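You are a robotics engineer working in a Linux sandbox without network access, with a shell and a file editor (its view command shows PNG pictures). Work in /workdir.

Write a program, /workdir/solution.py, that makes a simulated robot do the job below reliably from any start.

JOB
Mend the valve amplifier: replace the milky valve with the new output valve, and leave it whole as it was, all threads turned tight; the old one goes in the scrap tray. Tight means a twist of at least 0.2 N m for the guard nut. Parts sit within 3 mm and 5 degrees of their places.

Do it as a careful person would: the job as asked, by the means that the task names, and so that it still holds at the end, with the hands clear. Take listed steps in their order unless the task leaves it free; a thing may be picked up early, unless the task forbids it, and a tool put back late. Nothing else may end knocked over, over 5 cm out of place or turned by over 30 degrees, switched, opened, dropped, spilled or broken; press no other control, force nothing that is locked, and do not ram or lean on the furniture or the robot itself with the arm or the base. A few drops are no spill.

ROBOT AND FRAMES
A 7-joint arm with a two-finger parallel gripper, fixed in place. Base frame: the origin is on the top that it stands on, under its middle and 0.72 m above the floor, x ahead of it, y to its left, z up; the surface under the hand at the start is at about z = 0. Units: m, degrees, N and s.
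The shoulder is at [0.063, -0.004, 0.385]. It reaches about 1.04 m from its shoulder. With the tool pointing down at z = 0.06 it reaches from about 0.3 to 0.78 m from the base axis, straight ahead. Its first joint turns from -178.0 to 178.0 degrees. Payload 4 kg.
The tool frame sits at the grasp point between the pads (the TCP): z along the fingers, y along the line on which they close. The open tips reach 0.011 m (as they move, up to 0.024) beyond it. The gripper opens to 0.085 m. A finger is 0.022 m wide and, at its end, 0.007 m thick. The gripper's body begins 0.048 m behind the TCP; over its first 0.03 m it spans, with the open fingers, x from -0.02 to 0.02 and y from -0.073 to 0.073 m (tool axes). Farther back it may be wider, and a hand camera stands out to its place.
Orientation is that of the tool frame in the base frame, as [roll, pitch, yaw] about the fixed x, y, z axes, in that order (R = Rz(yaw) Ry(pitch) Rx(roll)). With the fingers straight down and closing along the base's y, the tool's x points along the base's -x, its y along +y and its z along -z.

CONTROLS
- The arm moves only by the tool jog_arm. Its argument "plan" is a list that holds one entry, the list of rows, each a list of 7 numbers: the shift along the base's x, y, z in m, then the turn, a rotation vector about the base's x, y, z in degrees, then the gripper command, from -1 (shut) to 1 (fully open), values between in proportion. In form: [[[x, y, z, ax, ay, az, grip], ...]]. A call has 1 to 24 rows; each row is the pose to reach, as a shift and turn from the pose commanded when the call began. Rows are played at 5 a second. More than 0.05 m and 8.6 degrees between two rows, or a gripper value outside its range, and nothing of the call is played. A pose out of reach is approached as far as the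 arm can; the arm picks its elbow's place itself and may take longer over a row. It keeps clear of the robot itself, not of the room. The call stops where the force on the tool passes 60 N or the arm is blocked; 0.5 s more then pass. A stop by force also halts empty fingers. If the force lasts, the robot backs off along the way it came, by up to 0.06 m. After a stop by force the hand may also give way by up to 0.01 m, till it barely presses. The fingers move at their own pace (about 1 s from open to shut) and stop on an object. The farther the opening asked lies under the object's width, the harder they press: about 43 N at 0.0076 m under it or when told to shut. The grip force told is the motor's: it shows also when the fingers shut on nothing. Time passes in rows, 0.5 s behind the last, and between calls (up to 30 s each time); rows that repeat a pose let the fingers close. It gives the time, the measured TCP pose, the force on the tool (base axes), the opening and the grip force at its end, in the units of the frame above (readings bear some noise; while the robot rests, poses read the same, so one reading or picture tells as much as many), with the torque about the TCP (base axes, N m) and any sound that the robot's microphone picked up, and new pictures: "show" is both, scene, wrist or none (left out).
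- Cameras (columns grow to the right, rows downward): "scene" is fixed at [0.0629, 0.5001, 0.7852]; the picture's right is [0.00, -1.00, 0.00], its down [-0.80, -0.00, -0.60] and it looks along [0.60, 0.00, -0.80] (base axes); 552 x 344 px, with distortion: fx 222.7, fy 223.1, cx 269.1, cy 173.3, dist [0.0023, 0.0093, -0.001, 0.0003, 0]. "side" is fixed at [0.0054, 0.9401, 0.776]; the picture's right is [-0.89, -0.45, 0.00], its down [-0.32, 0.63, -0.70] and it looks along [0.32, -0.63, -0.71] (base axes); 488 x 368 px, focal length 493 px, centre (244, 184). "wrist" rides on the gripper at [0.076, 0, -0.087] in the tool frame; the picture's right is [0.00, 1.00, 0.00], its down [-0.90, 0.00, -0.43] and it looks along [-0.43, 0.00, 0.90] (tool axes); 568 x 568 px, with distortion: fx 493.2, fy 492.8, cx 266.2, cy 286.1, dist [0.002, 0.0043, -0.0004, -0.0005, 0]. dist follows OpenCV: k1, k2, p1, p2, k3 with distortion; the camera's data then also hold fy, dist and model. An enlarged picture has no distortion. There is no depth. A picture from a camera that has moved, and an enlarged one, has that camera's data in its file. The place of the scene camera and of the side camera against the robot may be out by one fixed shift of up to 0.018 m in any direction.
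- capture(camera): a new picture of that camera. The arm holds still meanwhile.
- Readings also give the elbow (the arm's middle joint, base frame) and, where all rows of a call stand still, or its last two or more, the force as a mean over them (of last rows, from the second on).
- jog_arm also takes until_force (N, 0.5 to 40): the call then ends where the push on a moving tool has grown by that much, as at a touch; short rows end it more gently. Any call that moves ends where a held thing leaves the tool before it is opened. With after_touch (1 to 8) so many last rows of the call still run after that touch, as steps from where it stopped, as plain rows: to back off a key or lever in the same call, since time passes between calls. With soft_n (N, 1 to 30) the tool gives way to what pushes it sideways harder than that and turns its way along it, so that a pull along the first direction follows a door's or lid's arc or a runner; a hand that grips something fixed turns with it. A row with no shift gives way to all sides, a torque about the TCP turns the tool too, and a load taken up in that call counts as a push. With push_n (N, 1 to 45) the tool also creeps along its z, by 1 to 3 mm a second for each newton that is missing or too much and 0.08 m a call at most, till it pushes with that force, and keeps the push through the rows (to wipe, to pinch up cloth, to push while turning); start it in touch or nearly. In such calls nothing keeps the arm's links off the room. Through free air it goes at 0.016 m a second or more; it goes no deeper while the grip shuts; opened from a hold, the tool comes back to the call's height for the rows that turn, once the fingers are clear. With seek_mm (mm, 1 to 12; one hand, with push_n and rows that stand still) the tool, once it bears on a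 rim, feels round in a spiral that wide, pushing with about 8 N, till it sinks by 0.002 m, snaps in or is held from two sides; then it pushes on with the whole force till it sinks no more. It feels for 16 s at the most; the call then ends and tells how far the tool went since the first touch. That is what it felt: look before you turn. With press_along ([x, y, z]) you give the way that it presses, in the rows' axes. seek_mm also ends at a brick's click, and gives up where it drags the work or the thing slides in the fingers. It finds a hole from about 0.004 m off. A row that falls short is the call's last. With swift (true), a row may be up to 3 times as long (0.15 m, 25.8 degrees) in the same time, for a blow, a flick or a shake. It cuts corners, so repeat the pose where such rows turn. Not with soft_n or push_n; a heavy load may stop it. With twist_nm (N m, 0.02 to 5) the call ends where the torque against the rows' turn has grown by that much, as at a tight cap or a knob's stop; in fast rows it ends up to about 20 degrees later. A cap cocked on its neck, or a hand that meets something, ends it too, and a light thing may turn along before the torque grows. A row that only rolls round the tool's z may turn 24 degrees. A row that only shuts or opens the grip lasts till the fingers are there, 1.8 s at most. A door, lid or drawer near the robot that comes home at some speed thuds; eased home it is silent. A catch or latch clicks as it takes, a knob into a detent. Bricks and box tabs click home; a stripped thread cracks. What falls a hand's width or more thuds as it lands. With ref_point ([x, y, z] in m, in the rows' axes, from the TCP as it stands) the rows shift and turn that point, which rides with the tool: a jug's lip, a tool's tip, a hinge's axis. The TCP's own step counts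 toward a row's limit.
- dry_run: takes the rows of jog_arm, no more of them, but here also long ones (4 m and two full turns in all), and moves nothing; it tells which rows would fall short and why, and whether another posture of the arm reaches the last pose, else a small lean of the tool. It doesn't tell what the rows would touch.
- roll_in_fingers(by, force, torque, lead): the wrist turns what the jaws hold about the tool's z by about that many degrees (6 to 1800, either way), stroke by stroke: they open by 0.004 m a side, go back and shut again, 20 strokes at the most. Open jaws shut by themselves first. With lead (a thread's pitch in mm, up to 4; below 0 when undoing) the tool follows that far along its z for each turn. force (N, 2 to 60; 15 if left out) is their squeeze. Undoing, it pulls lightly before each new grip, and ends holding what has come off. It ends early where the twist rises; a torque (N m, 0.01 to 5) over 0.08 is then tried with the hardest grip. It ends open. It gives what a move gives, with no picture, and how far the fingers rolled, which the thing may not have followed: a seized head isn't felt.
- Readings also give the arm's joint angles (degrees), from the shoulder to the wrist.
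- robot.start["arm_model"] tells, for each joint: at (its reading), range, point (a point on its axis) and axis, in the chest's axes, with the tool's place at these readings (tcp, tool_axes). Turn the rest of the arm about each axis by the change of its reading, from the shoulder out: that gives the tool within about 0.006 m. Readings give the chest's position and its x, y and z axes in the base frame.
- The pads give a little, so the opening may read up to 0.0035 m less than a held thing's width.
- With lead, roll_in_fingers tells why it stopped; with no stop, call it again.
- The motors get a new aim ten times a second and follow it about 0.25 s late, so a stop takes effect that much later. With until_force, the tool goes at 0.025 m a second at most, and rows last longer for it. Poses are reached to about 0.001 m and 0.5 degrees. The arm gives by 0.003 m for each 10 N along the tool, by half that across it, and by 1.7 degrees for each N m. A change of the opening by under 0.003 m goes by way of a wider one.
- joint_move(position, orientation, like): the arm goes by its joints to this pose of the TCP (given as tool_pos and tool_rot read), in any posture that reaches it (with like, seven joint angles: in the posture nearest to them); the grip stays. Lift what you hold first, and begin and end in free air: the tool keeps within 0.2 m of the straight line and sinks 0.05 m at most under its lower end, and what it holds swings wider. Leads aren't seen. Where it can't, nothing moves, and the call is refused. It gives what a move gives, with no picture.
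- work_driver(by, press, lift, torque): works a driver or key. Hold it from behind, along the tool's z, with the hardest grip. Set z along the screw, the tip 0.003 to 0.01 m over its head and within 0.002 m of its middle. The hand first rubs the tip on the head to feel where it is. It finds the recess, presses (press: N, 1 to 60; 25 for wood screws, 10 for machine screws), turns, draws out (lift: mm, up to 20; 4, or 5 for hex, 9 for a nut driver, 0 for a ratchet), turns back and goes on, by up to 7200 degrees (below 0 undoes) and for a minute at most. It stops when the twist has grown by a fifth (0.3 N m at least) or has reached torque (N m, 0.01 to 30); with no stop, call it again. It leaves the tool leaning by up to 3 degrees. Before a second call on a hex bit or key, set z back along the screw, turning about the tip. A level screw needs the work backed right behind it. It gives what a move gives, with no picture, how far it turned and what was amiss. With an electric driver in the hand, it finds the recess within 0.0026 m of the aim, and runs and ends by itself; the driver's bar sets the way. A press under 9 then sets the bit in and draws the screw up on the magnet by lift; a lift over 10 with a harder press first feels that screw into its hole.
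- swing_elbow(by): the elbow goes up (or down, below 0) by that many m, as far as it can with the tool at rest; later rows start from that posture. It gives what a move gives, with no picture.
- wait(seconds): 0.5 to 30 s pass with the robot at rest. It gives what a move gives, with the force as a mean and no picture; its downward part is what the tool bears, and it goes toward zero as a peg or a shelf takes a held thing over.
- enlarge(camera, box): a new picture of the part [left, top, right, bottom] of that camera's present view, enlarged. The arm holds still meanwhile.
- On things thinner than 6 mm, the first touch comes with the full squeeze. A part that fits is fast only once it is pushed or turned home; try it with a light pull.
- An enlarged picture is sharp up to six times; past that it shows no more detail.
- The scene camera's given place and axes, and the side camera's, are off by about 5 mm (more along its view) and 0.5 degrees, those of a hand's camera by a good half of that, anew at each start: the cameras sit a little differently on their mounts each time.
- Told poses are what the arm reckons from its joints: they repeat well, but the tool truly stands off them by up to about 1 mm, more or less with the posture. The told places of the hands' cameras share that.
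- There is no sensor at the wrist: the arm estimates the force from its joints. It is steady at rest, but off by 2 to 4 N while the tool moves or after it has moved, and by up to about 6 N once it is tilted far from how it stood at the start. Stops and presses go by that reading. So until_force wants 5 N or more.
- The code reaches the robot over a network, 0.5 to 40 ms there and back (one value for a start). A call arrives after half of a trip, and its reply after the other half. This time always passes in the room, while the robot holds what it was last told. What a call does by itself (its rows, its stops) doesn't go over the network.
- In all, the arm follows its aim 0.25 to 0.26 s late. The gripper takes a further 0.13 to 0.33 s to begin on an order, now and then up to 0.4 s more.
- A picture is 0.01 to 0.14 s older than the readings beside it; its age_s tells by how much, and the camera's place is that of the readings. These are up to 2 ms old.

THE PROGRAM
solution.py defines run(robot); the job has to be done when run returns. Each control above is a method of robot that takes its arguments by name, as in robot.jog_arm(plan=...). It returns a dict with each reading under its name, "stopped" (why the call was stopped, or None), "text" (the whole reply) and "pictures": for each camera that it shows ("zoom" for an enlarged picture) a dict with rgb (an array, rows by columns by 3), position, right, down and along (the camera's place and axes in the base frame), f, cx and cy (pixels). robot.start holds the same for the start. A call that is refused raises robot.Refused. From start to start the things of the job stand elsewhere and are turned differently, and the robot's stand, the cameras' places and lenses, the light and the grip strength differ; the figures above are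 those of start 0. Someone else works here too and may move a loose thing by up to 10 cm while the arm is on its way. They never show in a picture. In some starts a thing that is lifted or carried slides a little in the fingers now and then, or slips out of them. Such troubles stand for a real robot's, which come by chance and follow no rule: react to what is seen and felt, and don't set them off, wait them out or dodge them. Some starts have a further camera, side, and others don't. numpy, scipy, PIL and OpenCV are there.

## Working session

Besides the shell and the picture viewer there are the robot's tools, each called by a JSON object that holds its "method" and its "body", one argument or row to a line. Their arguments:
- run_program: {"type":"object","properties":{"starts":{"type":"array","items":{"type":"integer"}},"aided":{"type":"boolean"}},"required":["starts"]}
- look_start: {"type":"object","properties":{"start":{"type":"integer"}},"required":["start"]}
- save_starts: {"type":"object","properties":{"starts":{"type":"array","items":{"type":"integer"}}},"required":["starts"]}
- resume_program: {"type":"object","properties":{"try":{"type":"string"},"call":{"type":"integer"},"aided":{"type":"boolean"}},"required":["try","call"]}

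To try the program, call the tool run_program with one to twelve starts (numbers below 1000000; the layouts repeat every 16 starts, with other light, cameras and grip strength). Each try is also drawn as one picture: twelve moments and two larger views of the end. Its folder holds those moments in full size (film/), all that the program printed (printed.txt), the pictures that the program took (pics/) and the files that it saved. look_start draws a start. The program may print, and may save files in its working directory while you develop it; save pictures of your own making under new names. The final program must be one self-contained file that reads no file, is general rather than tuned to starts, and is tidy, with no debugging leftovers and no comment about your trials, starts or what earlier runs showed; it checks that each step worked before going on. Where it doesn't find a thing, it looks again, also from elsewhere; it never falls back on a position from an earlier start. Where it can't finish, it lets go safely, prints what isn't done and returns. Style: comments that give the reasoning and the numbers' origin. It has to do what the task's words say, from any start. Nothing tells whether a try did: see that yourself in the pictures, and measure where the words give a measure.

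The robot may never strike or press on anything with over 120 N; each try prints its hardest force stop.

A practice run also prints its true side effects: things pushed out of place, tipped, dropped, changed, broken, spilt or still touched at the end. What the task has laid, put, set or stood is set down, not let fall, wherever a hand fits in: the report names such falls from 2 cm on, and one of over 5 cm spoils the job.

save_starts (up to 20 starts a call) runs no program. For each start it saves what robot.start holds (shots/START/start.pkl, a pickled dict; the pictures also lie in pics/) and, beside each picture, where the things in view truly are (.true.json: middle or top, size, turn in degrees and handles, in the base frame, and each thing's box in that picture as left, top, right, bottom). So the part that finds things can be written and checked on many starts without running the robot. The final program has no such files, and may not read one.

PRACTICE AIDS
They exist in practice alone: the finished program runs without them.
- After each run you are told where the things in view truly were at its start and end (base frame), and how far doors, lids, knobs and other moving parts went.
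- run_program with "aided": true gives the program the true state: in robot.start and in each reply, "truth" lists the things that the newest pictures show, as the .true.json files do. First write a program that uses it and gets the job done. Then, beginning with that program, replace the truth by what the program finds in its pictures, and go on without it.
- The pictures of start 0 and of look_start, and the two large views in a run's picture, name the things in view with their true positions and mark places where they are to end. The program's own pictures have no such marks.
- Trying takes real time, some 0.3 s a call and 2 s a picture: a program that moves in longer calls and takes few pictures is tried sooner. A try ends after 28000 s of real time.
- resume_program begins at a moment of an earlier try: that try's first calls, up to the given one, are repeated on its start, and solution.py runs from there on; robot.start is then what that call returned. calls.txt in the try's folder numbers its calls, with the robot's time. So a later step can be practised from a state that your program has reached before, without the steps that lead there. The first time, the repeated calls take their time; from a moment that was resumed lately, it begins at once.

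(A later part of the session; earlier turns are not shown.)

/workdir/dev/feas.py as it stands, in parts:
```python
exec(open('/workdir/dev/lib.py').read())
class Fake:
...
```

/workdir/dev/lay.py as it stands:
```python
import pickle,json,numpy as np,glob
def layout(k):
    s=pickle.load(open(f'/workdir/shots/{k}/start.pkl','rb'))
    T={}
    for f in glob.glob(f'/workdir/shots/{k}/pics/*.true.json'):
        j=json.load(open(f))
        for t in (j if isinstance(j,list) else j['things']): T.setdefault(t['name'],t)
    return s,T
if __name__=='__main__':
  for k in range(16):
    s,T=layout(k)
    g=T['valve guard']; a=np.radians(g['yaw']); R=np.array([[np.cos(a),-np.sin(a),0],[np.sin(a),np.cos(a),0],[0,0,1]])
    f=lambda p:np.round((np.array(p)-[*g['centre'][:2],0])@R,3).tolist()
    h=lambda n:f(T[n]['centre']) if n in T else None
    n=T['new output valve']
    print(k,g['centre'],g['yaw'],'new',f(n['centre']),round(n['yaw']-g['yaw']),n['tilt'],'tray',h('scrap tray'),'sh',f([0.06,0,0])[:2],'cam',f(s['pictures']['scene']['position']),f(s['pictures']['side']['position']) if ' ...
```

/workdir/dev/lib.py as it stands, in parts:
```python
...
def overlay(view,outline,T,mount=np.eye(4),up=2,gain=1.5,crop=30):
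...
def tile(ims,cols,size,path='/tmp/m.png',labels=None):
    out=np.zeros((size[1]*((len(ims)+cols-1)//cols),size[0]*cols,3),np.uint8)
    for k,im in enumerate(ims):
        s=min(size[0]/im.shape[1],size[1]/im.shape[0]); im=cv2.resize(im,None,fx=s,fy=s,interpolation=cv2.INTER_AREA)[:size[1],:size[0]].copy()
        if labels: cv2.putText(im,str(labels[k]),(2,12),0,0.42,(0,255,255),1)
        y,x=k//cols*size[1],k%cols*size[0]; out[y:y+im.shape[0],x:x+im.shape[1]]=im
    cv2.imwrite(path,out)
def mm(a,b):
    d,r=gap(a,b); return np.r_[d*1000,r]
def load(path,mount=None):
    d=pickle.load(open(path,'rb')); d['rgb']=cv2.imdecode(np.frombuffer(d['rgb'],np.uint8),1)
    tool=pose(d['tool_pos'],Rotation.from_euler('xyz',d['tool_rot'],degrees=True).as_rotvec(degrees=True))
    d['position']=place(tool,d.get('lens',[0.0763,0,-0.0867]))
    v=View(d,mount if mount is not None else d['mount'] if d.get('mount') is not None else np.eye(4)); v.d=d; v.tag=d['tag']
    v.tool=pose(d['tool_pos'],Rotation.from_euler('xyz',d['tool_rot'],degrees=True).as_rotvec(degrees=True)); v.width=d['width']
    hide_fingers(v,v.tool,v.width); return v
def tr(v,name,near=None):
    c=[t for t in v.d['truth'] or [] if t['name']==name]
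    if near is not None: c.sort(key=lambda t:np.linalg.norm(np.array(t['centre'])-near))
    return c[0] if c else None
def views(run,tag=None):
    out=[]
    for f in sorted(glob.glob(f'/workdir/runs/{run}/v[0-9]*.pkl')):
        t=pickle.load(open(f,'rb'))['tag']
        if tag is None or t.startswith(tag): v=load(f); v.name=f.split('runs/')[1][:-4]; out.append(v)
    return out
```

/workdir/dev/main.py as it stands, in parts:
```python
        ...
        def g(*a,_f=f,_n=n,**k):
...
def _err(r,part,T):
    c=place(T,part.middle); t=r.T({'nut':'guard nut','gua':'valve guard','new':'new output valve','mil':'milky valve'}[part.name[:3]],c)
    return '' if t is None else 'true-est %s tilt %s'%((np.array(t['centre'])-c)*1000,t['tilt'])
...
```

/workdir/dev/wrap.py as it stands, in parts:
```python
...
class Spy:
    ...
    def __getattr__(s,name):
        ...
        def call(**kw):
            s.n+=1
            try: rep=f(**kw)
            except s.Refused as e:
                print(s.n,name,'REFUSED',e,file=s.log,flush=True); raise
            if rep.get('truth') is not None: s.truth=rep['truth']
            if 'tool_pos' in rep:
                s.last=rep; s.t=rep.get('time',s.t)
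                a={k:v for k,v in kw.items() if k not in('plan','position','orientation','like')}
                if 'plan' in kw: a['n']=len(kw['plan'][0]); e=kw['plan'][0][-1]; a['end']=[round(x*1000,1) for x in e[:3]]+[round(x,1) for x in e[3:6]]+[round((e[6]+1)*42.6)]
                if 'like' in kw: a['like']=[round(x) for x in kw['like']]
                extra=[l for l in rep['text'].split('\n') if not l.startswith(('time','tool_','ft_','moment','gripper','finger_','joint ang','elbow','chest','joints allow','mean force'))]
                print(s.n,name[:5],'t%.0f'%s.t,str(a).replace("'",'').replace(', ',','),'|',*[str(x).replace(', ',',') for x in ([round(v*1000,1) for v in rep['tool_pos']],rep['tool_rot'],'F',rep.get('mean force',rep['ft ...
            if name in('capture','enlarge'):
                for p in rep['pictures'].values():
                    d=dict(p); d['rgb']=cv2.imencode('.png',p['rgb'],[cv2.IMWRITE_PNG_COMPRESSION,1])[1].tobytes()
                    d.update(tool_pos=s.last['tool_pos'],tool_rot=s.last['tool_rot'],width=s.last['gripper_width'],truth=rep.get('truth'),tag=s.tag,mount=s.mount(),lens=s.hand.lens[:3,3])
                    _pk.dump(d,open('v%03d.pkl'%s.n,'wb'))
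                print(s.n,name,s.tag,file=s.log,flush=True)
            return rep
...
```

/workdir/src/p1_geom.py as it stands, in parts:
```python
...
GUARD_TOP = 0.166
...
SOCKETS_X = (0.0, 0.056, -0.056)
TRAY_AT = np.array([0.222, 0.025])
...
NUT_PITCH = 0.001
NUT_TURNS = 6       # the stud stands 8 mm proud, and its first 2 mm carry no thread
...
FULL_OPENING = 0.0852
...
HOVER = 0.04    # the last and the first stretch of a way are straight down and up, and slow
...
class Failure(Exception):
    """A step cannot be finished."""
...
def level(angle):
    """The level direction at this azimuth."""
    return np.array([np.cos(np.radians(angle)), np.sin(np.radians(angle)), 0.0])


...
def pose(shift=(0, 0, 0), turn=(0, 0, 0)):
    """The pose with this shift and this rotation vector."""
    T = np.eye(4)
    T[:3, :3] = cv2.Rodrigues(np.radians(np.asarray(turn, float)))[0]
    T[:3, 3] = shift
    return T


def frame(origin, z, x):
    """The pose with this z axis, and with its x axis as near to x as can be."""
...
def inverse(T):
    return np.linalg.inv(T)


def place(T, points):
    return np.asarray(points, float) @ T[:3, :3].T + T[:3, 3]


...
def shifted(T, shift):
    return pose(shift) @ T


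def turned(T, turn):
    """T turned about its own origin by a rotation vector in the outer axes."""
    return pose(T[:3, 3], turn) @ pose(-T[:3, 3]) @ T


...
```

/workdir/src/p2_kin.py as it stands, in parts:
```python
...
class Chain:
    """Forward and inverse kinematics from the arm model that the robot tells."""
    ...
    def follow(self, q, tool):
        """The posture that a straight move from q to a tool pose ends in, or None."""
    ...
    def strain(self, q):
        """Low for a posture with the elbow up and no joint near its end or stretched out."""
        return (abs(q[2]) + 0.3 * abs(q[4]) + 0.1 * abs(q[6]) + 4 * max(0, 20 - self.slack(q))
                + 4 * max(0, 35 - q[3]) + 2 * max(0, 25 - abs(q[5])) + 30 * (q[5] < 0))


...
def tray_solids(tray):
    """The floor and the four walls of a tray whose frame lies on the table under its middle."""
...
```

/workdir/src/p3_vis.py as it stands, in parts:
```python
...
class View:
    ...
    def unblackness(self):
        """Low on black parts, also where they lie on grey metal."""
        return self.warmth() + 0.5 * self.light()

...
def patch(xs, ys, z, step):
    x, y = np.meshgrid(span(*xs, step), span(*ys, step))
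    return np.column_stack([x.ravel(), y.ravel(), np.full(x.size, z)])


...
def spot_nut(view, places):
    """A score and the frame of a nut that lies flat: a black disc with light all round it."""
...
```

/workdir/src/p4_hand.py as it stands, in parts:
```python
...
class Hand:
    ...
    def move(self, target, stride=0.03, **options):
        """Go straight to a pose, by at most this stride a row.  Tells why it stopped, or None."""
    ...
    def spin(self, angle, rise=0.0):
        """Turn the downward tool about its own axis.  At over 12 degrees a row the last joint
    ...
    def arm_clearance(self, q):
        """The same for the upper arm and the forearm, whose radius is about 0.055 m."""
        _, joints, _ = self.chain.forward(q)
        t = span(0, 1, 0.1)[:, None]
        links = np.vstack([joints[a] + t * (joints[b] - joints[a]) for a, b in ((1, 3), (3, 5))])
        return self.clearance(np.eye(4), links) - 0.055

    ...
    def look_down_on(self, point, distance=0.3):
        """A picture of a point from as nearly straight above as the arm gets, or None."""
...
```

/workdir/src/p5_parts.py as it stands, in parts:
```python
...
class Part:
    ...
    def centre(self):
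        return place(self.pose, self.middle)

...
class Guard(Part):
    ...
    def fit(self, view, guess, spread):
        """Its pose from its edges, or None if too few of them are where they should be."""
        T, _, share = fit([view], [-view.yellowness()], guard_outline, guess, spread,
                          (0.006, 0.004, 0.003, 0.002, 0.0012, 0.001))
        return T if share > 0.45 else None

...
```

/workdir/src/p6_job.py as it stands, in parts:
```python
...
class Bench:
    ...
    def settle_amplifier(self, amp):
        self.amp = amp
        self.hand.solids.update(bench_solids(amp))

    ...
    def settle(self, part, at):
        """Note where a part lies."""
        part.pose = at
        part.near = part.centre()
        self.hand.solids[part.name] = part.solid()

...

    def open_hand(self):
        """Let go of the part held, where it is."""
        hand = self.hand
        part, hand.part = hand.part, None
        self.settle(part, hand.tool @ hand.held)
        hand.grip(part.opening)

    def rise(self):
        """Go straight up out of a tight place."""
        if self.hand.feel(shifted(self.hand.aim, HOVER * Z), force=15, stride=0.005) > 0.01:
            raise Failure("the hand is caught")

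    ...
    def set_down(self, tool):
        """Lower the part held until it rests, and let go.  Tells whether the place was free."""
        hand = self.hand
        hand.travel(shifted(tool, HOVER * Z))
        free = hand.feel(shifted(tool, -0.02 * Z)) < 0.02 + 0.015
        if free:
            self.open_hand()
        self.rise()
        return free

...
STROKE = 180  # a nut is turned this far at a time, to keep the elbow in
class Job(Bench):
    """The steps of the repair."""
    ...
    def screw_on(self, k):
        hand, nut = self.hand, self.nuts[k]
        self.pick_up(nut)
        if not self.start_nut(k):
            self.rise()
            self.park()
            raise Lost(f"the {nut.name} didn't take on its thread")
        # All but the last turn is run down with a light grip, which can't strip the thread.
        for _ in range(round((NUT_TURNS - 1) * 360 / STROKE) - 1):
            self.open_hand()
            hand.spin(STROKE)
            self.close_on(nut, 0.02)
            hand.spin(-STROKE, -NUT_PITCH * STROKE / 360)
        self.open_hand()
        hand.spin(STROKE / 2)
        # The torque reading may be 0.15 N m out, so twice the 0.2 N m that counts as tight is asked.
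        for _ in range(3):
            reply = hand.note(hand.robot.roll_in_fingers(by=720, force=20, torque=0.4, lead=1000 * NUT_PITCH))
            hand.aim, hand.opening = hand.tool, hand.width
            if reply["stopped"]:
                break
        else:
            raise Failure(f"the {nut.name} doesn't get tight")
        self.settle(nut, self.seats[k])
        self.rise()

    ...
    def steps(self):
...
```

```bash
cd /workdir && cat > /tmp/a.py <<'E'
exec(open('/workdir/dev/lib.py').read())
vs=views('017_start0')
print([(v.name[-3:],v.tag) for v in vs])
ims=[]
for v in vs[-3:-1]:
    t=tr(v,'guard nut',v.tool[:3,3]); N=pose([*t['centre'][:2],0.013])
    sc,R=spot_nut(v,N[:3,3]+patch((-.012,.012),(-.012,.012),0,0.004))
    T,_,s=fit([v],[v.unblackness()],nut_outline,R,(0.003,0.003,0,0,0,0),(0.003,0.002,0.001,0.0007))
    print(sc,mm(N,R)[:3],mm(N,T)[:3],s)
    ims+=[overlay(v,nut_outline,T,up=1,gain=1.2,crop=0),overlay(v,nut_outline,N,up=1,gain=1.2,crop=0)]
tile(ims,4,(420,420))
E
python3 /tmp/a.py; sed -n '/===== 7/,/===== 8/p' runs/017_start0/log.txt | head -32 | cut -c1-220
```

```text
[('005', 'locate_amplifier'), ('008', 'locate_amplifier'), ('011', 'locate_amplifier'), ('015', 'locate_amplifier'), ('020', 'find'), ('023', ''), ('161', 'measure'), ('176', 'domes'), ('179', 'find_tray'), ('208', 'find_tray'), ('211', 'find'), ('216', 'sight'), ('221', 'find'), ('225', 'sight'), ('230', 'measure'), ('248', 'sight'), ('253', 'find'), ('259', 'sight'), ('268', 'measure'), ('277', 'sight'), ('337', 'sight'), ('398', '')]
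0.9283145725206741 [0.44 0.44 0.  ] [0.87 1.33 0.  ] 0.8111111111111111
0.9161221541063953 [0.   0.89 0.  ] [0.5 1.1 0. ] 0.8888888888888888
# ===== 7 tighten the second nut call 273
# > pick_up nut 2
274 joint t588 {like: [83,45,0,80,0,54,7]} | [129.3,550.2,188.5] [-180.0,0.0,90.3] F [-0.8,-1.4,-0.4] Mz -0.08 w 0.0684 0.0 [81,45,-2,80,2,54,6] 
275 jog_a t589 {n: 5,end: [0.0,0.0,-120.0,0.0,0.0,0.0,68]} | [129.9,549.8,68.4] [-179.9,0.1,90.3] F [-0.8,-0.2,0.3] Mz 0.15 w 0.0684 0.0 [82,56,-1,83,1,40,7] 
276 jog_a t591 {n: 1,end: [0.0,0.0,0.0,0.0,0.0,0.0,36]} | [130.0,549.7,69.1] [-179.9,0.1,89.8] F [-0.38,-0.11,0.14] Mz 0.05 w 0.0364 0.1 [82,56,-1,83,1,40,6] 
277 enlarge sight
# sight nut 2 (array([0.24, 1.47, 0.  , 0.  , 0.  , 0.  ]), 'true-est [-0.87 -2.16 -0.8 ] tilt 0')
278 jog_a t592 {n: 1,end: [0.2,1.5,0.0,0.0,0.0,0.0,36]} | [129.8,551.1,68.4] [-179.9,0.1,89.8] F [-0.5,0.0,-0.7] Mz -0.01 w 0.0364 0.0 [82,57,-1,83,1,41,6] 
279 jog_a t595 {until_force: 7,n: 14,end: [0.0,0.0,-40.0,0.0,0.0,0.0,36]} | [129.5,551.2,28.5] [-179.9,0.1,89.8] F [-0.9,-1.0,0.3] Mz 0.28 w 0.0364 0.0 [82,61,-1,82,1,37,6] 
# feel short -0.3
280 jog_a t596 {n: 1,end: [0.0,0.0,0.0,0.0,0.0,0.0,0]} | [129.5,551.1,28.5] [-179.9,0.1,89.8] F [-0.46,-0.63,0.48] Mz 0.26 w 0.024 42.9 [82,61,-1,82,1,37,6] 
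281 jog_a t598 {until_force: 15,n: 8,end: [0.0,0.0,40.0,0.0,0.0,0.0,0]} | [129.5,551.5,69.1] [-179.9,0.1,89.8] F [-0.3,-0.6,-1.1] Mz -0.17 w 0.024 43.0 [82,57,-1,83,2,41,6] 
# feel short -0.3
# > start_nut 
282 jog_a t600 {n: 4,end: [0.0,0.0,100.0,0.0,0.0,0.0,0]} | [129.7,551.4,168.8] [-179.9,0.1,89.8] F [-1.0,-1.6,-0.9] Mz 0.03 w 0.024 42.7 [82,47,-2,81,2,52,6] 
283 joint t602 {like: [65,41,0,80,0,59,0]} | [290.2,494.7,233.6] [-179.8,-0.1,65.2] F [-0.8,-0.4,1.2] Mz 0.09 w 0.024 43.2 [65,41,0,80,0,59,0] 
284 jog_a t604 {n: 8,end: [0.0,0.0,0.0,0.0,0.0,90.0,0]} | [289.9,494.7,233.8] [179.9,-0.1,155.1] F [-0.4,-0.9,1.4] Mz -0.01 w 0.024 42.8 [52,44,-24,79,19,61,76] 
285 jog_a t605 {n: 1,end: [0.1,-0.0,-24.3,0.0,0.0,0.0,0]} | [289.3,495.0,209.8] [179.9,-0.1,154.9] F [-1.5,-1.0,-0.6] Mz -0.05 w 0.024 42.7 [52,45,-24,81,20,58,75] 
286 jog_a t606 {until_force: 6,n: 10,end: [0.0,0.0,-18.0,0.0,0.0,0.0,0]} | [288.9,495.4,200.7] [179.9,-0.1,154.9] F [-1.6,-2.0,0.2] Mz 0.13 w 0.024 42.8 [52,46,-24,81,20,57,75] stopped in row 7: the force on the tool cha
287 jog_a t608 {until_force: 6,n: 5,end: [0.0,0.0,-9.5,0.0,0.0,0.0,0]} | [288.9,495.4,200.7] [179.9,-0.1,154.9] F [-1.1,-1.4,0.3] Mz 0.15 w 0.024 42.9 [52,46,-24,81,20,57,75] stopped in row 4: the force on the tool chang
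# feel short 9.5
288 jog_a t609 {n: 1,end: [0.0,0.0,-1.5,0.0,0.0,0.0,0]} | [288.9,495.4,200.7] [179.9,-0.2,154.9] F [-2.3,-0.3,1.8] Mz 0.12 w 0.024 42.8 [52,46,-24,81,20,57,75] 
289 jog_a t612 {n: 15,end: [-0.0,-0.0,-0.5,-0.0,-0.0,-180.0,0]} | [291.1,494.5,200.0] [-179.9,-0.1,-25.2] F [0.9,-2.4,2.3] Mz 0.06 w 0.024 43.0 [78,44,23,83,-19,57,-76] 
290 jog_a t613 {n: 1,end: [0.0,0.0,1.5,0.0,0.0,0.0,0]} | [291.1,494.5,200.0] [-179.9,-0.1,-25.2] F [2.0,-2.4,-0.1] Mz 0.0 w 0.024 43.1 [78,44,23,83,-19,57,-76] 
291 jog_a t614 {until_force: 6,n: 7,end: [0.0,0.0,12.0,0.0,0.0,0.0,0]} | [291.1,494.5,200.0] [-179.9,-0.1,-25.0] F [3.1,-0.3,-1.1] Mz 0.03 w 0.024 42.9 [78,44,23,83,-19,57,-75] stopped in row 4: the force on the tool cha
292 jog_a t616 {until_force: 6,n: 7,end: [0.0,0.0,12.2,0.0,0.0,0.0,0]} | [291.1,494.5,200.0] [180.0,-0.1,-25.1] F [2.7,-0.3,-1.3] Mz 0.06 w 0.024 43.1 [78,44,23,82,-19,57,-76] stopped in row 4: the force on the tool chan
# feel short 12.2
293 jog_a t616 {n: 1,end: [0.0,0.0,0.2,0.0,0.0,0.0,0]} | [291.1,494.5,200.0] [180.0,-0.2,-25.1] F [2.7,-0.4,-1.1] Mz 0.05 w 0.024 42.8 [78,44,23,82,-19,57,-76] 
294 jog_a t617 {n: 1,end: [0.0,0.0,0.0,0.0,0.0,0.0,36]} | [290.0,495.6,200.0] [180.0,-0.2,-25.1] F [0.27,-0.86,-0.39] Mz -0.07 w 0.036 0.0 [78,45,23,82,-19,57,-76] 
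295 jog_a t621 {n: 15,end: [0.0,0.0,0.0,0.0,0.0,180.0,36]} | [290.2,495.4,200.5] [179.9,0.1,155.2] F [-1.2,0.2,-0.1] Mz 0.06 w 0.036 0.1 [51,46,-24,81,21,57,74] 
296 jog_a t622 {n: 1,end: [0.0,0.0,0.0,0.0,0.0,0.0,20]} | [289.8,495.3,200.3] [179.9,0.0,155.3] F [-1.18,-0.04,0.4] Mz 0.11 w 0.024 16.1 [51,46,-25,81,21,57,74] 
297 jog_a t626 {n: 15,end: [-0.0,-0.0,-0.5,-0.0,-0.0,-180.0,20]} | [290.1,494.9,199.7] [-179.8,-0.1,-24.8] F [0.2,-2.2,-1.1] Mz 0.01 w 0.024 16.7 [77,44,22,83,-18,56,-76] 
```

View /tmp/m.png

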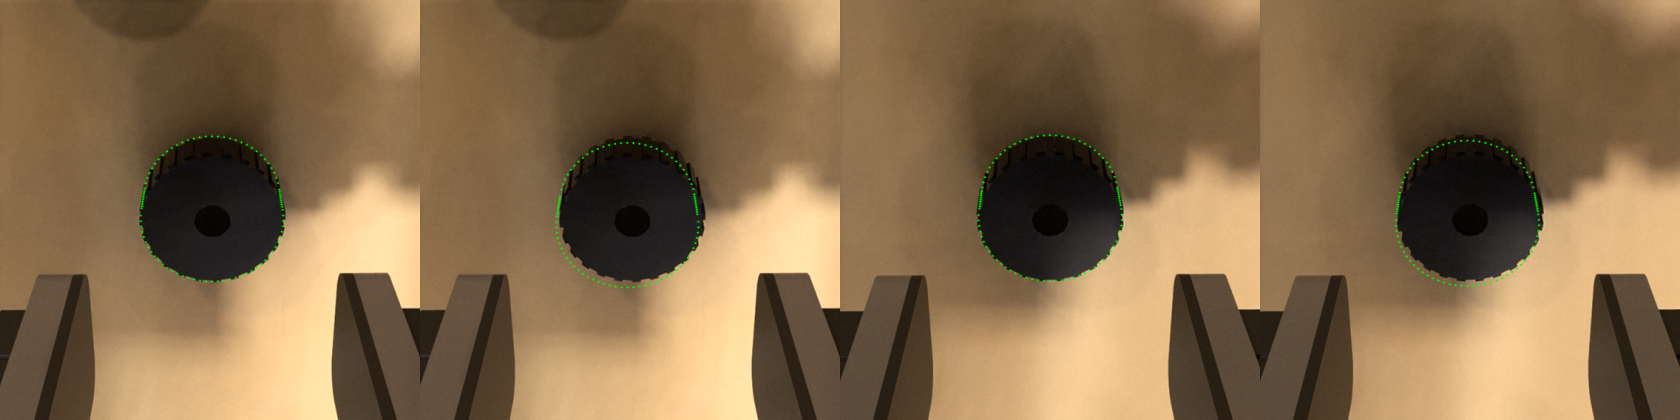

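```bash
cd /workdir && python3 dev/lay.py | cut -c1-130; cat > dev/mock.py <<'E'
# planning-only test: no physics, no pictures
exec(open('/workdir/dev/lib.py').read())
class Robot:
    class Refused(Exception): pass
    def __init__(s,start):
        s.start=start; s.ch=Chain(start); s.q=np.array(start['joint angles']); s.t=0; s.w=0.085; s.hand=None; s.minroom=(1,''); s.n=0
        s.T=pose(start['tool_pos'],Rotation.from_euler('xyz',start['tool_rot'],degrees=True).as_rotvec(degrees=True)); s.tag=''; s.grab=0; s.qmax=0
    def rep(s,stop=None,**k):
        s.n+=1
        return dict(tool_pos=s.T[:3,3],tool_rot=Rotation.from_matrix(s.T[:3,:3]).as_euler('xyz',degrees=True),gripper_width=s.w,stopped=stop,text='',**{'joint angles':s.q},**k)
    def jog_arm(s,plan,**o):
        T0=s.T; rows=plan[0]
        for r in rows:
            T=shifted(turned(T0,r[3:6]),r[:3]); q=s.ch.follow(s.q,T)
            if q is None: print('   OUT OF REACH',s.tag,T[:3,3],s.q); raise Failure('reach')
            s.q=q; s.T=T; s.t+=0.2; s.w=max((r[6]+1)/2*FULL_OPENING,s.grab)
        s.minroom=min(s.minroom,(s.hand.arm_clearance(s.q),s.tag)); s.t+=0.5+(0.8 if len(rows)==1 else 0)
        return s.rep(heard='snap')
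    def joint_move(s,position,orientation,like):
        s.t+=1+np.abs(np.array(like)-s.q).max()/40
        s.T=pose(position,Rotation.from_euler('xyz',orientation,degrees=True).as_rotvec(degrees=True)); s.q=np.array(like); return s.rep()
    def roll_in_fingers(s,**k): s.t+=45; return s.rep('the twist at the wrist rose to the torque asked for')
class FakeView:
    clear=None
    def __init__(s,cam): s.cam=cam
    def unblackness(s): return np.ones(3)
    def pixels(s,p): return p
    def lookup(s,im,p): return np.ones(len(p)),np.ones(len(p),bool)
class MHand(Hand):
    def look(s,*a): return FakeView(s.tool)
    def feel(s,target,force=7,stride=0.003):
        if target[2,3]<s.aim[2,3] and s.part is not None:
            s.move(shifted(s.aim,-min(HOVER,s.aim[2,3]-target[2,3])*Z),stride); return 0.0
        s.move(target,stride); return 0.0
class MJob(Job):
    def __init__(s,robot,amp,truth):
        s.hand=MHand(robot); robot.hand=s.hand; s.true=truth; s.amp=amp; s.pulls=0; s.notes=[]
    def locate_amplifier(s): s.settle_amplifier(s.amp); assert s.hand.look_down_on(place(s.amp,GUARD_TOP*Z),0.32)
    def find(s,part):
        T=s.true.get(part.name,part.pose); c=place(T,part.middle)
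        if s.hand.look_down_on(c*[1,1,0]) is None: s.notes.append('noview '+part.name)
        s.settle(part,T); s.true.pop(part.name,None)
    def find_tray(s):
        s.tray=s.true.get('tray',s.amp@pose((*TRAY_AT,0))); s.hand.solids.update(tray_solids(s.tray))
        if s.hand.look_down_on(s.tray[:3,3]) is None: s.notes.append('noview tray')
    def domes(s):
        assert s.hand.look_down_on(place(s.amp,0.155*Z),0.2); return {x:5.0*(x==s.true.get('socket',0)) for x in SOCKETS_X}
    def close_on(s,part,*a):
        s.hand.robot.grab={Nut:0.025,Guard:0.05,Valve:0.0285}[type(part)]; Job.close_on(s,part,*a)
        if isinstance(part,Valve):
            h=s.hand.held; p=place(inverse(h),[0,0,0.012]); s.notes.append('%s lean %.0f along %.0f str %.0f'%(part.name[:3],np.degrees(np.arccos(-h[2,2])),p[2]*1000,s.hand.chain.strain(s.hand.joints)))
            if p[2]<0.045: s.hand.robot.grab=s.hand.width=0.032
    def nut_holds(s): return s.hand.robot.tag.startswith('tight')
    def set_down(s,*a):
        p=s.hand.part; r=Job.set_down(s,*a); s.notes.append('%s@%s'%(p.name[:3],np.round(place(inverse(s.amp),p.centre())[:2],2))); return r
for c in (Nut,Guard,Valve):
    c.sight=lambda s,h:s.pose; c.measure=lambda s,h:h.held
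def setup(k):
    st,T=layout(k); g=T['valve guard']; amp=pose([*g['centre'][:2],0],[0,0,g['yaw']]); n=T['new output valve']
    ax=level(n['yaw']-90+DIRS.get(k,0)); true={'new valve':frame(np.array(n['centre'])-ax*0.0445,ax,-Z)}
    return st,amp,true
DIRS={}
def trial(st,amp,true,only=None):
    r=Robot(st); j=MJob(r,amp,true); t=time.time(); out='ok'
    for i,(name,step) in enumerate(j.steps()):
        r.tag=name
        try: step()
        except Failure as e: out='FAIL %s: %s'%(name,e); break
        if only and i>=only: break
    return j,'%s t%.0f n%d cpu%.0f room %.0f %s'%(out,r.t,r.n,time.time()-t,r.minroom[0]*1000,' '.join(j.notes))
if __name__=='__main__':
    for k in map(int,sys.argv[1:]):
        for d in (0,180):
            DIRS[k]=d; print(k,d,trial(*setup(k))[1],flush=True)
E
python3 - <<'E'
def sub(p,old,new):
    s=open(p).read(); assert s.count(old)==1,(p,old,s.count(old)); open(p,'w').write(s.replace(old,new))
p='/workdir/src/p6_job.py'
sub(p,'''        if free:
            self.open_hand()
''','''        if free:
            self.open_hand(tool @ hand.held)
''')
sub(p,'''    def open_hand(self):
        """Let go of the part held, where it is."""
        hand = self.hand
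        part, hand.part = hand.part, None
        self.settle(part, hand.tool @ hand.held)
''','''    def open_hand(self, at):
        """Let go of the part held, which rests at this pose."""
        hand = self.hand
        part, hand.part = hand.part, None
        self.settle(part, at)
''')
sub(p,'''            self.open_hand()
            hand.spin(-STROKE)
''','''            self.open_hand(shifted(self.seats[k], turns * NUT_PITCH * Z))
            hand.spin(-STROKE)
''')
sub(p,'''        for _ in range(round((NUT_TURNS - 1) * 360 / STROKE) - 1):
            self.open_hand()
            hand.spin(STROKE)
            self.close_on(nut, 0.02)
            hand.spin(-STROKE, -NUT_PITCH * STROKE / 360)
        self.open_hand()
        hand.spin(STROKE / 2)
''','''        for left in np.arange(NUT_TURNS - STROKE / 360, 1, -STROKE / 360):
            self.open_hand(shifted(self.seats[k], left * NUT_PITCH * Z))
            hand.spin(STROKE, nut.pose[2, 3] + nut.grip_height - hand.aim[2, 3])
            self.close_on(nut, 0.02)
            hand.spin(-STROKE, -NUT_PITCH * STROKE / 360)
        self.open_hand(self.seats[k])
        hand.spin(STROKE / 2)
''')
sub(p,'''        self.settle(nut, self.seats[k])
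''','')
sub(p,'''                self.open_hand()
                return self.rise()''','''                self.open_hand(home)
                return self.rise()''')
sub(p,'''        self.open_hand()
        del hand''','''        self.open_hand(tool @ hand.held)
        del hand''')
E
(python3 dev/mock.py 0 1 2 3 4 5 6 7 > /tmp/m0.txt 2>&1 &  python3 dev/mock.py 8 9 10 11 12 13 14 15 > /tmp/m1.txt 2>&1; wait); cat /tmp/m0.txt /tmp/m1.txt | cut -c1-300
```

```text
0 [0.29, 0.39, 0.158] -90.0 new [-0.245, 0.091, 0.025] 118 92 tray [0.222, 0.025, 0.023] sh [0.39, -0.23] cam [-0.11, -0.227, 0.78
1 [0.552, 0.212, 0.158] -135.0 new [-0.249, 0.076, 0.025] 298 92 tray None sh [0.498, -0.198] cam [0.052, -0.647, 0.792] [-0.749, 
2 [0.481, 0.141, 0.158] -135.0 new [-0.242, 0.091, 0.024] 224 91 tray [0.221, 0.025, 0.023] sh [0.397, -0.198] cam [-0.057, -0.65,
3 [0.552, 0.141, 0.158] -135.0 new [-0.194, -0.094, 0.025] 226 92 tray [0.222, 0.024, 0.023] sh [0.448, -0.248] cam [-0.007, -0.47
4 [0.516, 0.106, 0.158] -135.0 new [-0.21, -0.069, 0.024] 41 91 tray [0.222, 0.025, 0.023] sh [0.397, -0.247] cam [-0.066, -0.702,
5 [0.516, 0.106, 0.158] -135.0 new [-0.235, 0.038, 0.025] -43 92 tray [0.222, 0.025, 0.023] sh [0.397, -0.247] cam [0.063, -0.591,
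6 [0.29, 0.49, 0.158] -90.0 new [-0.279, -0.034, 0.023] 81 90 tray None sh [0.49, -0.23] cam [-0.152, -0.238, 0.782] [-0.848, -0.5
7 [0.29, 0.39, 0.158] -90.0 new [-0.247, 0.063, 0.025] -16 92 tray [0.222, 0.025, 0.023] sh [0.39, -0.23] cam [-0.099, -0.238, 0.7
8 [0.446, 0.106, 0.158] -135.0 new [-0.238, 0.067, 0.024] 9 91 tray [0.223, 0.025, 0.023] sh [0.348, -0.198] cam [-0.108, -0.647, 
9 [0.481, 0.141, 0.158] -135.0 new [-0.227, -0.087, 0.024] 250 91 tray [0.221, 0.025, 0.023] sh [0.397, -0.198] cam [-0.061, -0.64
10 [0.29, 0.49, 0.158] -90.0 new [-0.256, -0.055, 0.024] -51 91 tray None sh [0.49, -0.23] cam [-0.004, 0.107, 0.782] [-0.482, -0.
11 [0.516, 0.177, 0.158] -135.0 new [-0.267, 0.063, 0.025] 166 92 tray None sh [0.448, -0.197] cam [-0.006, -0.647, 0.789] [-0.413
12 [0.552, 0.141, 0.158] -135.0 new [-0.193, -0.059, 0.024] 302 91 tray None sh [0.448, -0.248] cam [-0.007, -0.694, 0.636] [-0.81
13 [0.446, 0.106, 0.158] -135.0 new [-0.257, 0.058, 0.025] 299 92 tray [0.223, 0.025, 0.023] sh [0.348, -0.198] cam [-0.107, -0.42
14 [0.481, 0.071, 0.158] -135.0 new [-0.194, 0.103, 0.025] -20 92 tray None sh [0.348, -0.247] cam [-0.106, -0.701, 0.626] [-0.406
15 [0.587, 0.177, 0.158] -135.0 new [-0.164, 0.008, 0.025] 1 92 tray [0.222, 0.025, 0.023] sh [0.498, -0.247] cam [0.153, -0.589, 
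0 0 ok t771 n310 cpu26 room 39 nut@[-0.22 -0.18] nut@[-0.16 -0.16] gua@[ 0.02 -0.18] mil lean 70 along 57 str 48 mil@[0.22 0.03] new lean 70 along 57 str 16
0 180 FAIL plug in the new valve: there is no clear way for the arm t387 n175 cpu26 room 45 nut@[-0.22 -0.18] nut@[-0.16 -0.16] gua@[ 0.02 -0.18] mil lean 70 along 57 str 48 mil@[0.22 0.03] new lean 80 along 57 str 41
the new valve has to be gripped another way; trying again
1 0 ok t813 n333 cpu37 room 86 nut@[-0.2  -0.18] nut@[-0.14 -0.18] gua@[ 0.04 -0.18] mil lean 70 along 57 str 24 mil@[0.22 0.02] new lean 120 along 41 str 18 new@[-0.12 -0.28] new lean 70 along 57 str 20
1 180 ok t768 n309 cpu24 room 97 nut@[-0.2  -0.18] nut@[-0.14 -0.18] gua@[ 0.04 -0.18] mil lean 70 along 57 str 24 mil@[0.22 0.02] new lean 70 along 59 str 12
the new valve has to be gripped another way; trying again
2 0 ok t810 n329 cpu36 room 82 nut@[-0.22 -0.18] nut@[-0.28 -0.18] gua@[-0.02 -0.18] mil lean 70 along 57 str 23 mil@[0.22 0.02] new lean 90 along 44 str 2 new@[-0.12 -0.28] new lean 70 along 57 str 24
2 180 ok t767 n308 cpu28 room 94 nut@[-0.22 -0.18] nut@[-0.28 -0.18] gua@[-0.02 -0.18] mil lean 70 along 57 str 23 mil@[0.22 0.02] new lean 70 along 57 str 12
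3 0 FAIL plug in the new valve: there is no clear way for the arm t387 n176 cpu24 room 63 nut@[-0.24 -0.18] nut@[-0.2  -0.22] gua@[-0.02 -0.18] mil lean 70 along 57 str 26 mil@[0.22 0.02] new lean 80 along 56 str 84
3 180 ok t767 n309 cpu24 room 63 nut@[-0.24 -0.18] nut@[-0.2  -0.22] gua@[-0.02 -0.18] mil lean 70 along 57 str 26 mil@[0.22 0.02] new lean 70 along 57 str 23
4 0 FAIL find the amplifier and the new valve: there is no clear way for the arm t0 n0 cpu1 room 1000 
4 180 FAIL find the amplifier and the new valve: there is no clear way for the arm t0 n0 cpu2 room 1000 
the new valve has to be gripped another way; trying again
5 0 ok t822 n336 cpu33 room 68 nut@[-0.22 -0.18] nut@[-0.28 -0.18] gua@[-0.02 -0.18] mil lean 70 along 57 str 25 mil@[0.22 0.03] new lean 90 along 22 str 7 new@[-0.12 -0.28] new lean 70 along 57 str 24
5 180 FAIL plug in the new valve: there is no clear way for the arm t392 n178 cpu21 room 68 nut@[-0.22 -0.18] nut@[-0.28 -0.18] gua@[-0.02 -0.18] mil lean 70 along 57 str 25 mil@[0.22 0.03] new lean 60 along 62 str 44
6 0 ok t769 n309 cpu33 room 43 nut@[-0.2  -0.16] nut@[-0.14 -0.16] gua@[ 0.04 -0.16] mil lean 70 along 57 str 53 mil@[0.22 0.02] new lean 70 along 57 str 2
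the new valve has to be gripped another way; trying again
6 180 ok t812 n332 cpu48 room 45 nut@[-0.2  -0.16] nut@[-0.14 -0.16] gua@[ 0.04 -0.16] mil lean 70 along 57 str 53 mil@[0.22 0.02] new lean 105 along 32 str 1 new@[-0.12 -0.26] new lean 70 along 57 str 83
7 0 ok t777 n314 cpu30 room 42 nut@[-0.22 -0.18] nut@[-0.16 -0.16] gua@[ 0.02 -0.18] mil lean 70 along 57 str 48 mil@[0.22 0.03] new lean 70 along 57 str 17
7 180 ok t772 n311 cpu30 room 38 nut@[-0.22 -0.18] nut@[-0.16 -0.16] gua@[ 0.02 -0.18] mil lean 70 along 57 str 48 mil@[0.22 0.03] new lean 70 along 59 str 21
8 0 ok t769 n310 cpu27 room 91 nut@[-0.22 -0.18] nut@[-0.28 -0.18] gua@[-0.04 -0.18] mil lean 70 along 57 str 23 mil@[0.22 0.02] new lean 70 along 57 str 20
8 180 ok t777 n313 cpu30 room 89 nut@[-0.22 -0.18] nut@[-0.28 -0.18] gua@[-0.04 -0.18] mil lean 70 along 57 str 23 mil@[0.22 0.02] new lean 80 along 56 str 16
9 0 ok t783 n316 cpu33 room 92 nut@[-0.22 -0.18] nut@[-0.28 -0.18] gua@[-0.02 -0.18] mil lean 70 along 57 str 23 mil@[0.22 0.02] new lean 80 along 56 str 109
9 180 ok t770 n310 cpu27 room 92 nut@[-0.22 -0.18] nut@[-0.28 -0.18] gua@[-0.02 -0.18] mil lean 70 along 57 str 23 mil@[0.22 0.02] new lean 80 along 56 str 3
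the new valve has to be gripped another way; trying again
10 0 ok t810 n330 cpu46 room 45 nut@[-0.2  -0.16] nut@[-0.14 -0.16] gua@[ 0.04 -0.16] mil lean 70 along 57 str 53 mil@[0.22 0.02] new lean 120 along 41 str 21 new@[-0.12 -0.26] new lean 70 along 57 str 82
10 180 ok t772 n311 cpu34 room 43 nut@[-0.2  -0.16] nut@[-0.14 -0.16] gua@[ 0.04 -0.16] mil lean 70 along 57 str 53 mil@[0.22 0.02] new lean 70 along 57 str 14
11 0 FAIL plug in the new valve: there is no clear way for the arm t372 n169 cpu23 room 40 nut@[-0.22 -0.18] nut@[-0.16 -0.18] gua@[ 0.02 -0.18] mil lean 70 along 57 str 24 mil@[0.22 0.02] new lean 80 along 57 str 57
11 180 ok t764 n308 cpu27 room 40 nut@[-0.22 -0.18] nut@[-0.16 -0.18] gua@[ 0.02 -0.18] mil lean 70 along 57 str 24 mil@[0.22 0.02] new lean 70 along 59 str 26
12 0 ok t771 n311 cpu25 room 63 nut@[-0.22 -0.18] nut@[-0.16 -0.18] gua@[ 0.02 -0.18] mil lean 70 along 57 str 26 mil@[0.22 0.02] new lean 80 along 57 str 20
12 180 ok t771 n311 cpu24 room 63 nut@[-0.22 -0.18] nut@[-0.16 -0.18] gua@[ 0.02 -0.18] mil lean 70 along 57 str 26 mil@[0.22 0.02] new lean 80 along 57 str 6
13 0 ok t783 n316 cpu33 room 62 nut@[-0.22 -0.18] nut@[-0.28 -0.18] gua@[-0.04 -0.18] mil lean 70 along 57 str 23 mil@[0.22 0.02] new lean 80 along 56 str 17
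13 180 ok t783 n316 cpu32 room 66 nut@[-0.22 -0.18] nut@[-0.28 -0.18] gua@[-0.04 -0.18] mil lean 70 along 57 str 23 mil@[0.22 0.02] new lean 70 along 57 str 19
14 0 ok t777 n314 cpu30 room 88 nut@[-0.22 -0.18] nut@[-0.28 -0.18] gua@[-0.04 -0.18] mil lean 70 along 57 str 24 mil@[0.22 0.02] new lean 70 along 57 str 19
14 180 FAIL plug in the new valve: there is no clear way for the arm t381 n173 cpu26 room 88 nut@[-0.22 -0.18] nut@[-0.28 -0.18] gua@[-0.04 -0.18] mil lean 70 along 57 str 24 mil@[0.22 0.02] new lean 80 along 57 str 69
15 0 FAIL plug in the new valve: the fingers can't get at the new valve t358 n161 cpu19 room 105 nut@[-0.2  -0.18] nut@[-0.14 -0.18] gua@[ 0.04 -0.18] mil lean 70 along 57 str 26 mil@[0.22 0.02]
15 180 FAIL plug in the new valve: the fingers can't get at the new valve t358 n161 cpu19 room 105 nut@[-0.2  -0.18] nut@[-0.14 -0.18] gua@[ 0.04 -0.18] mil lean 70 along 57 str 26 mil@[0.22 0.02]
```

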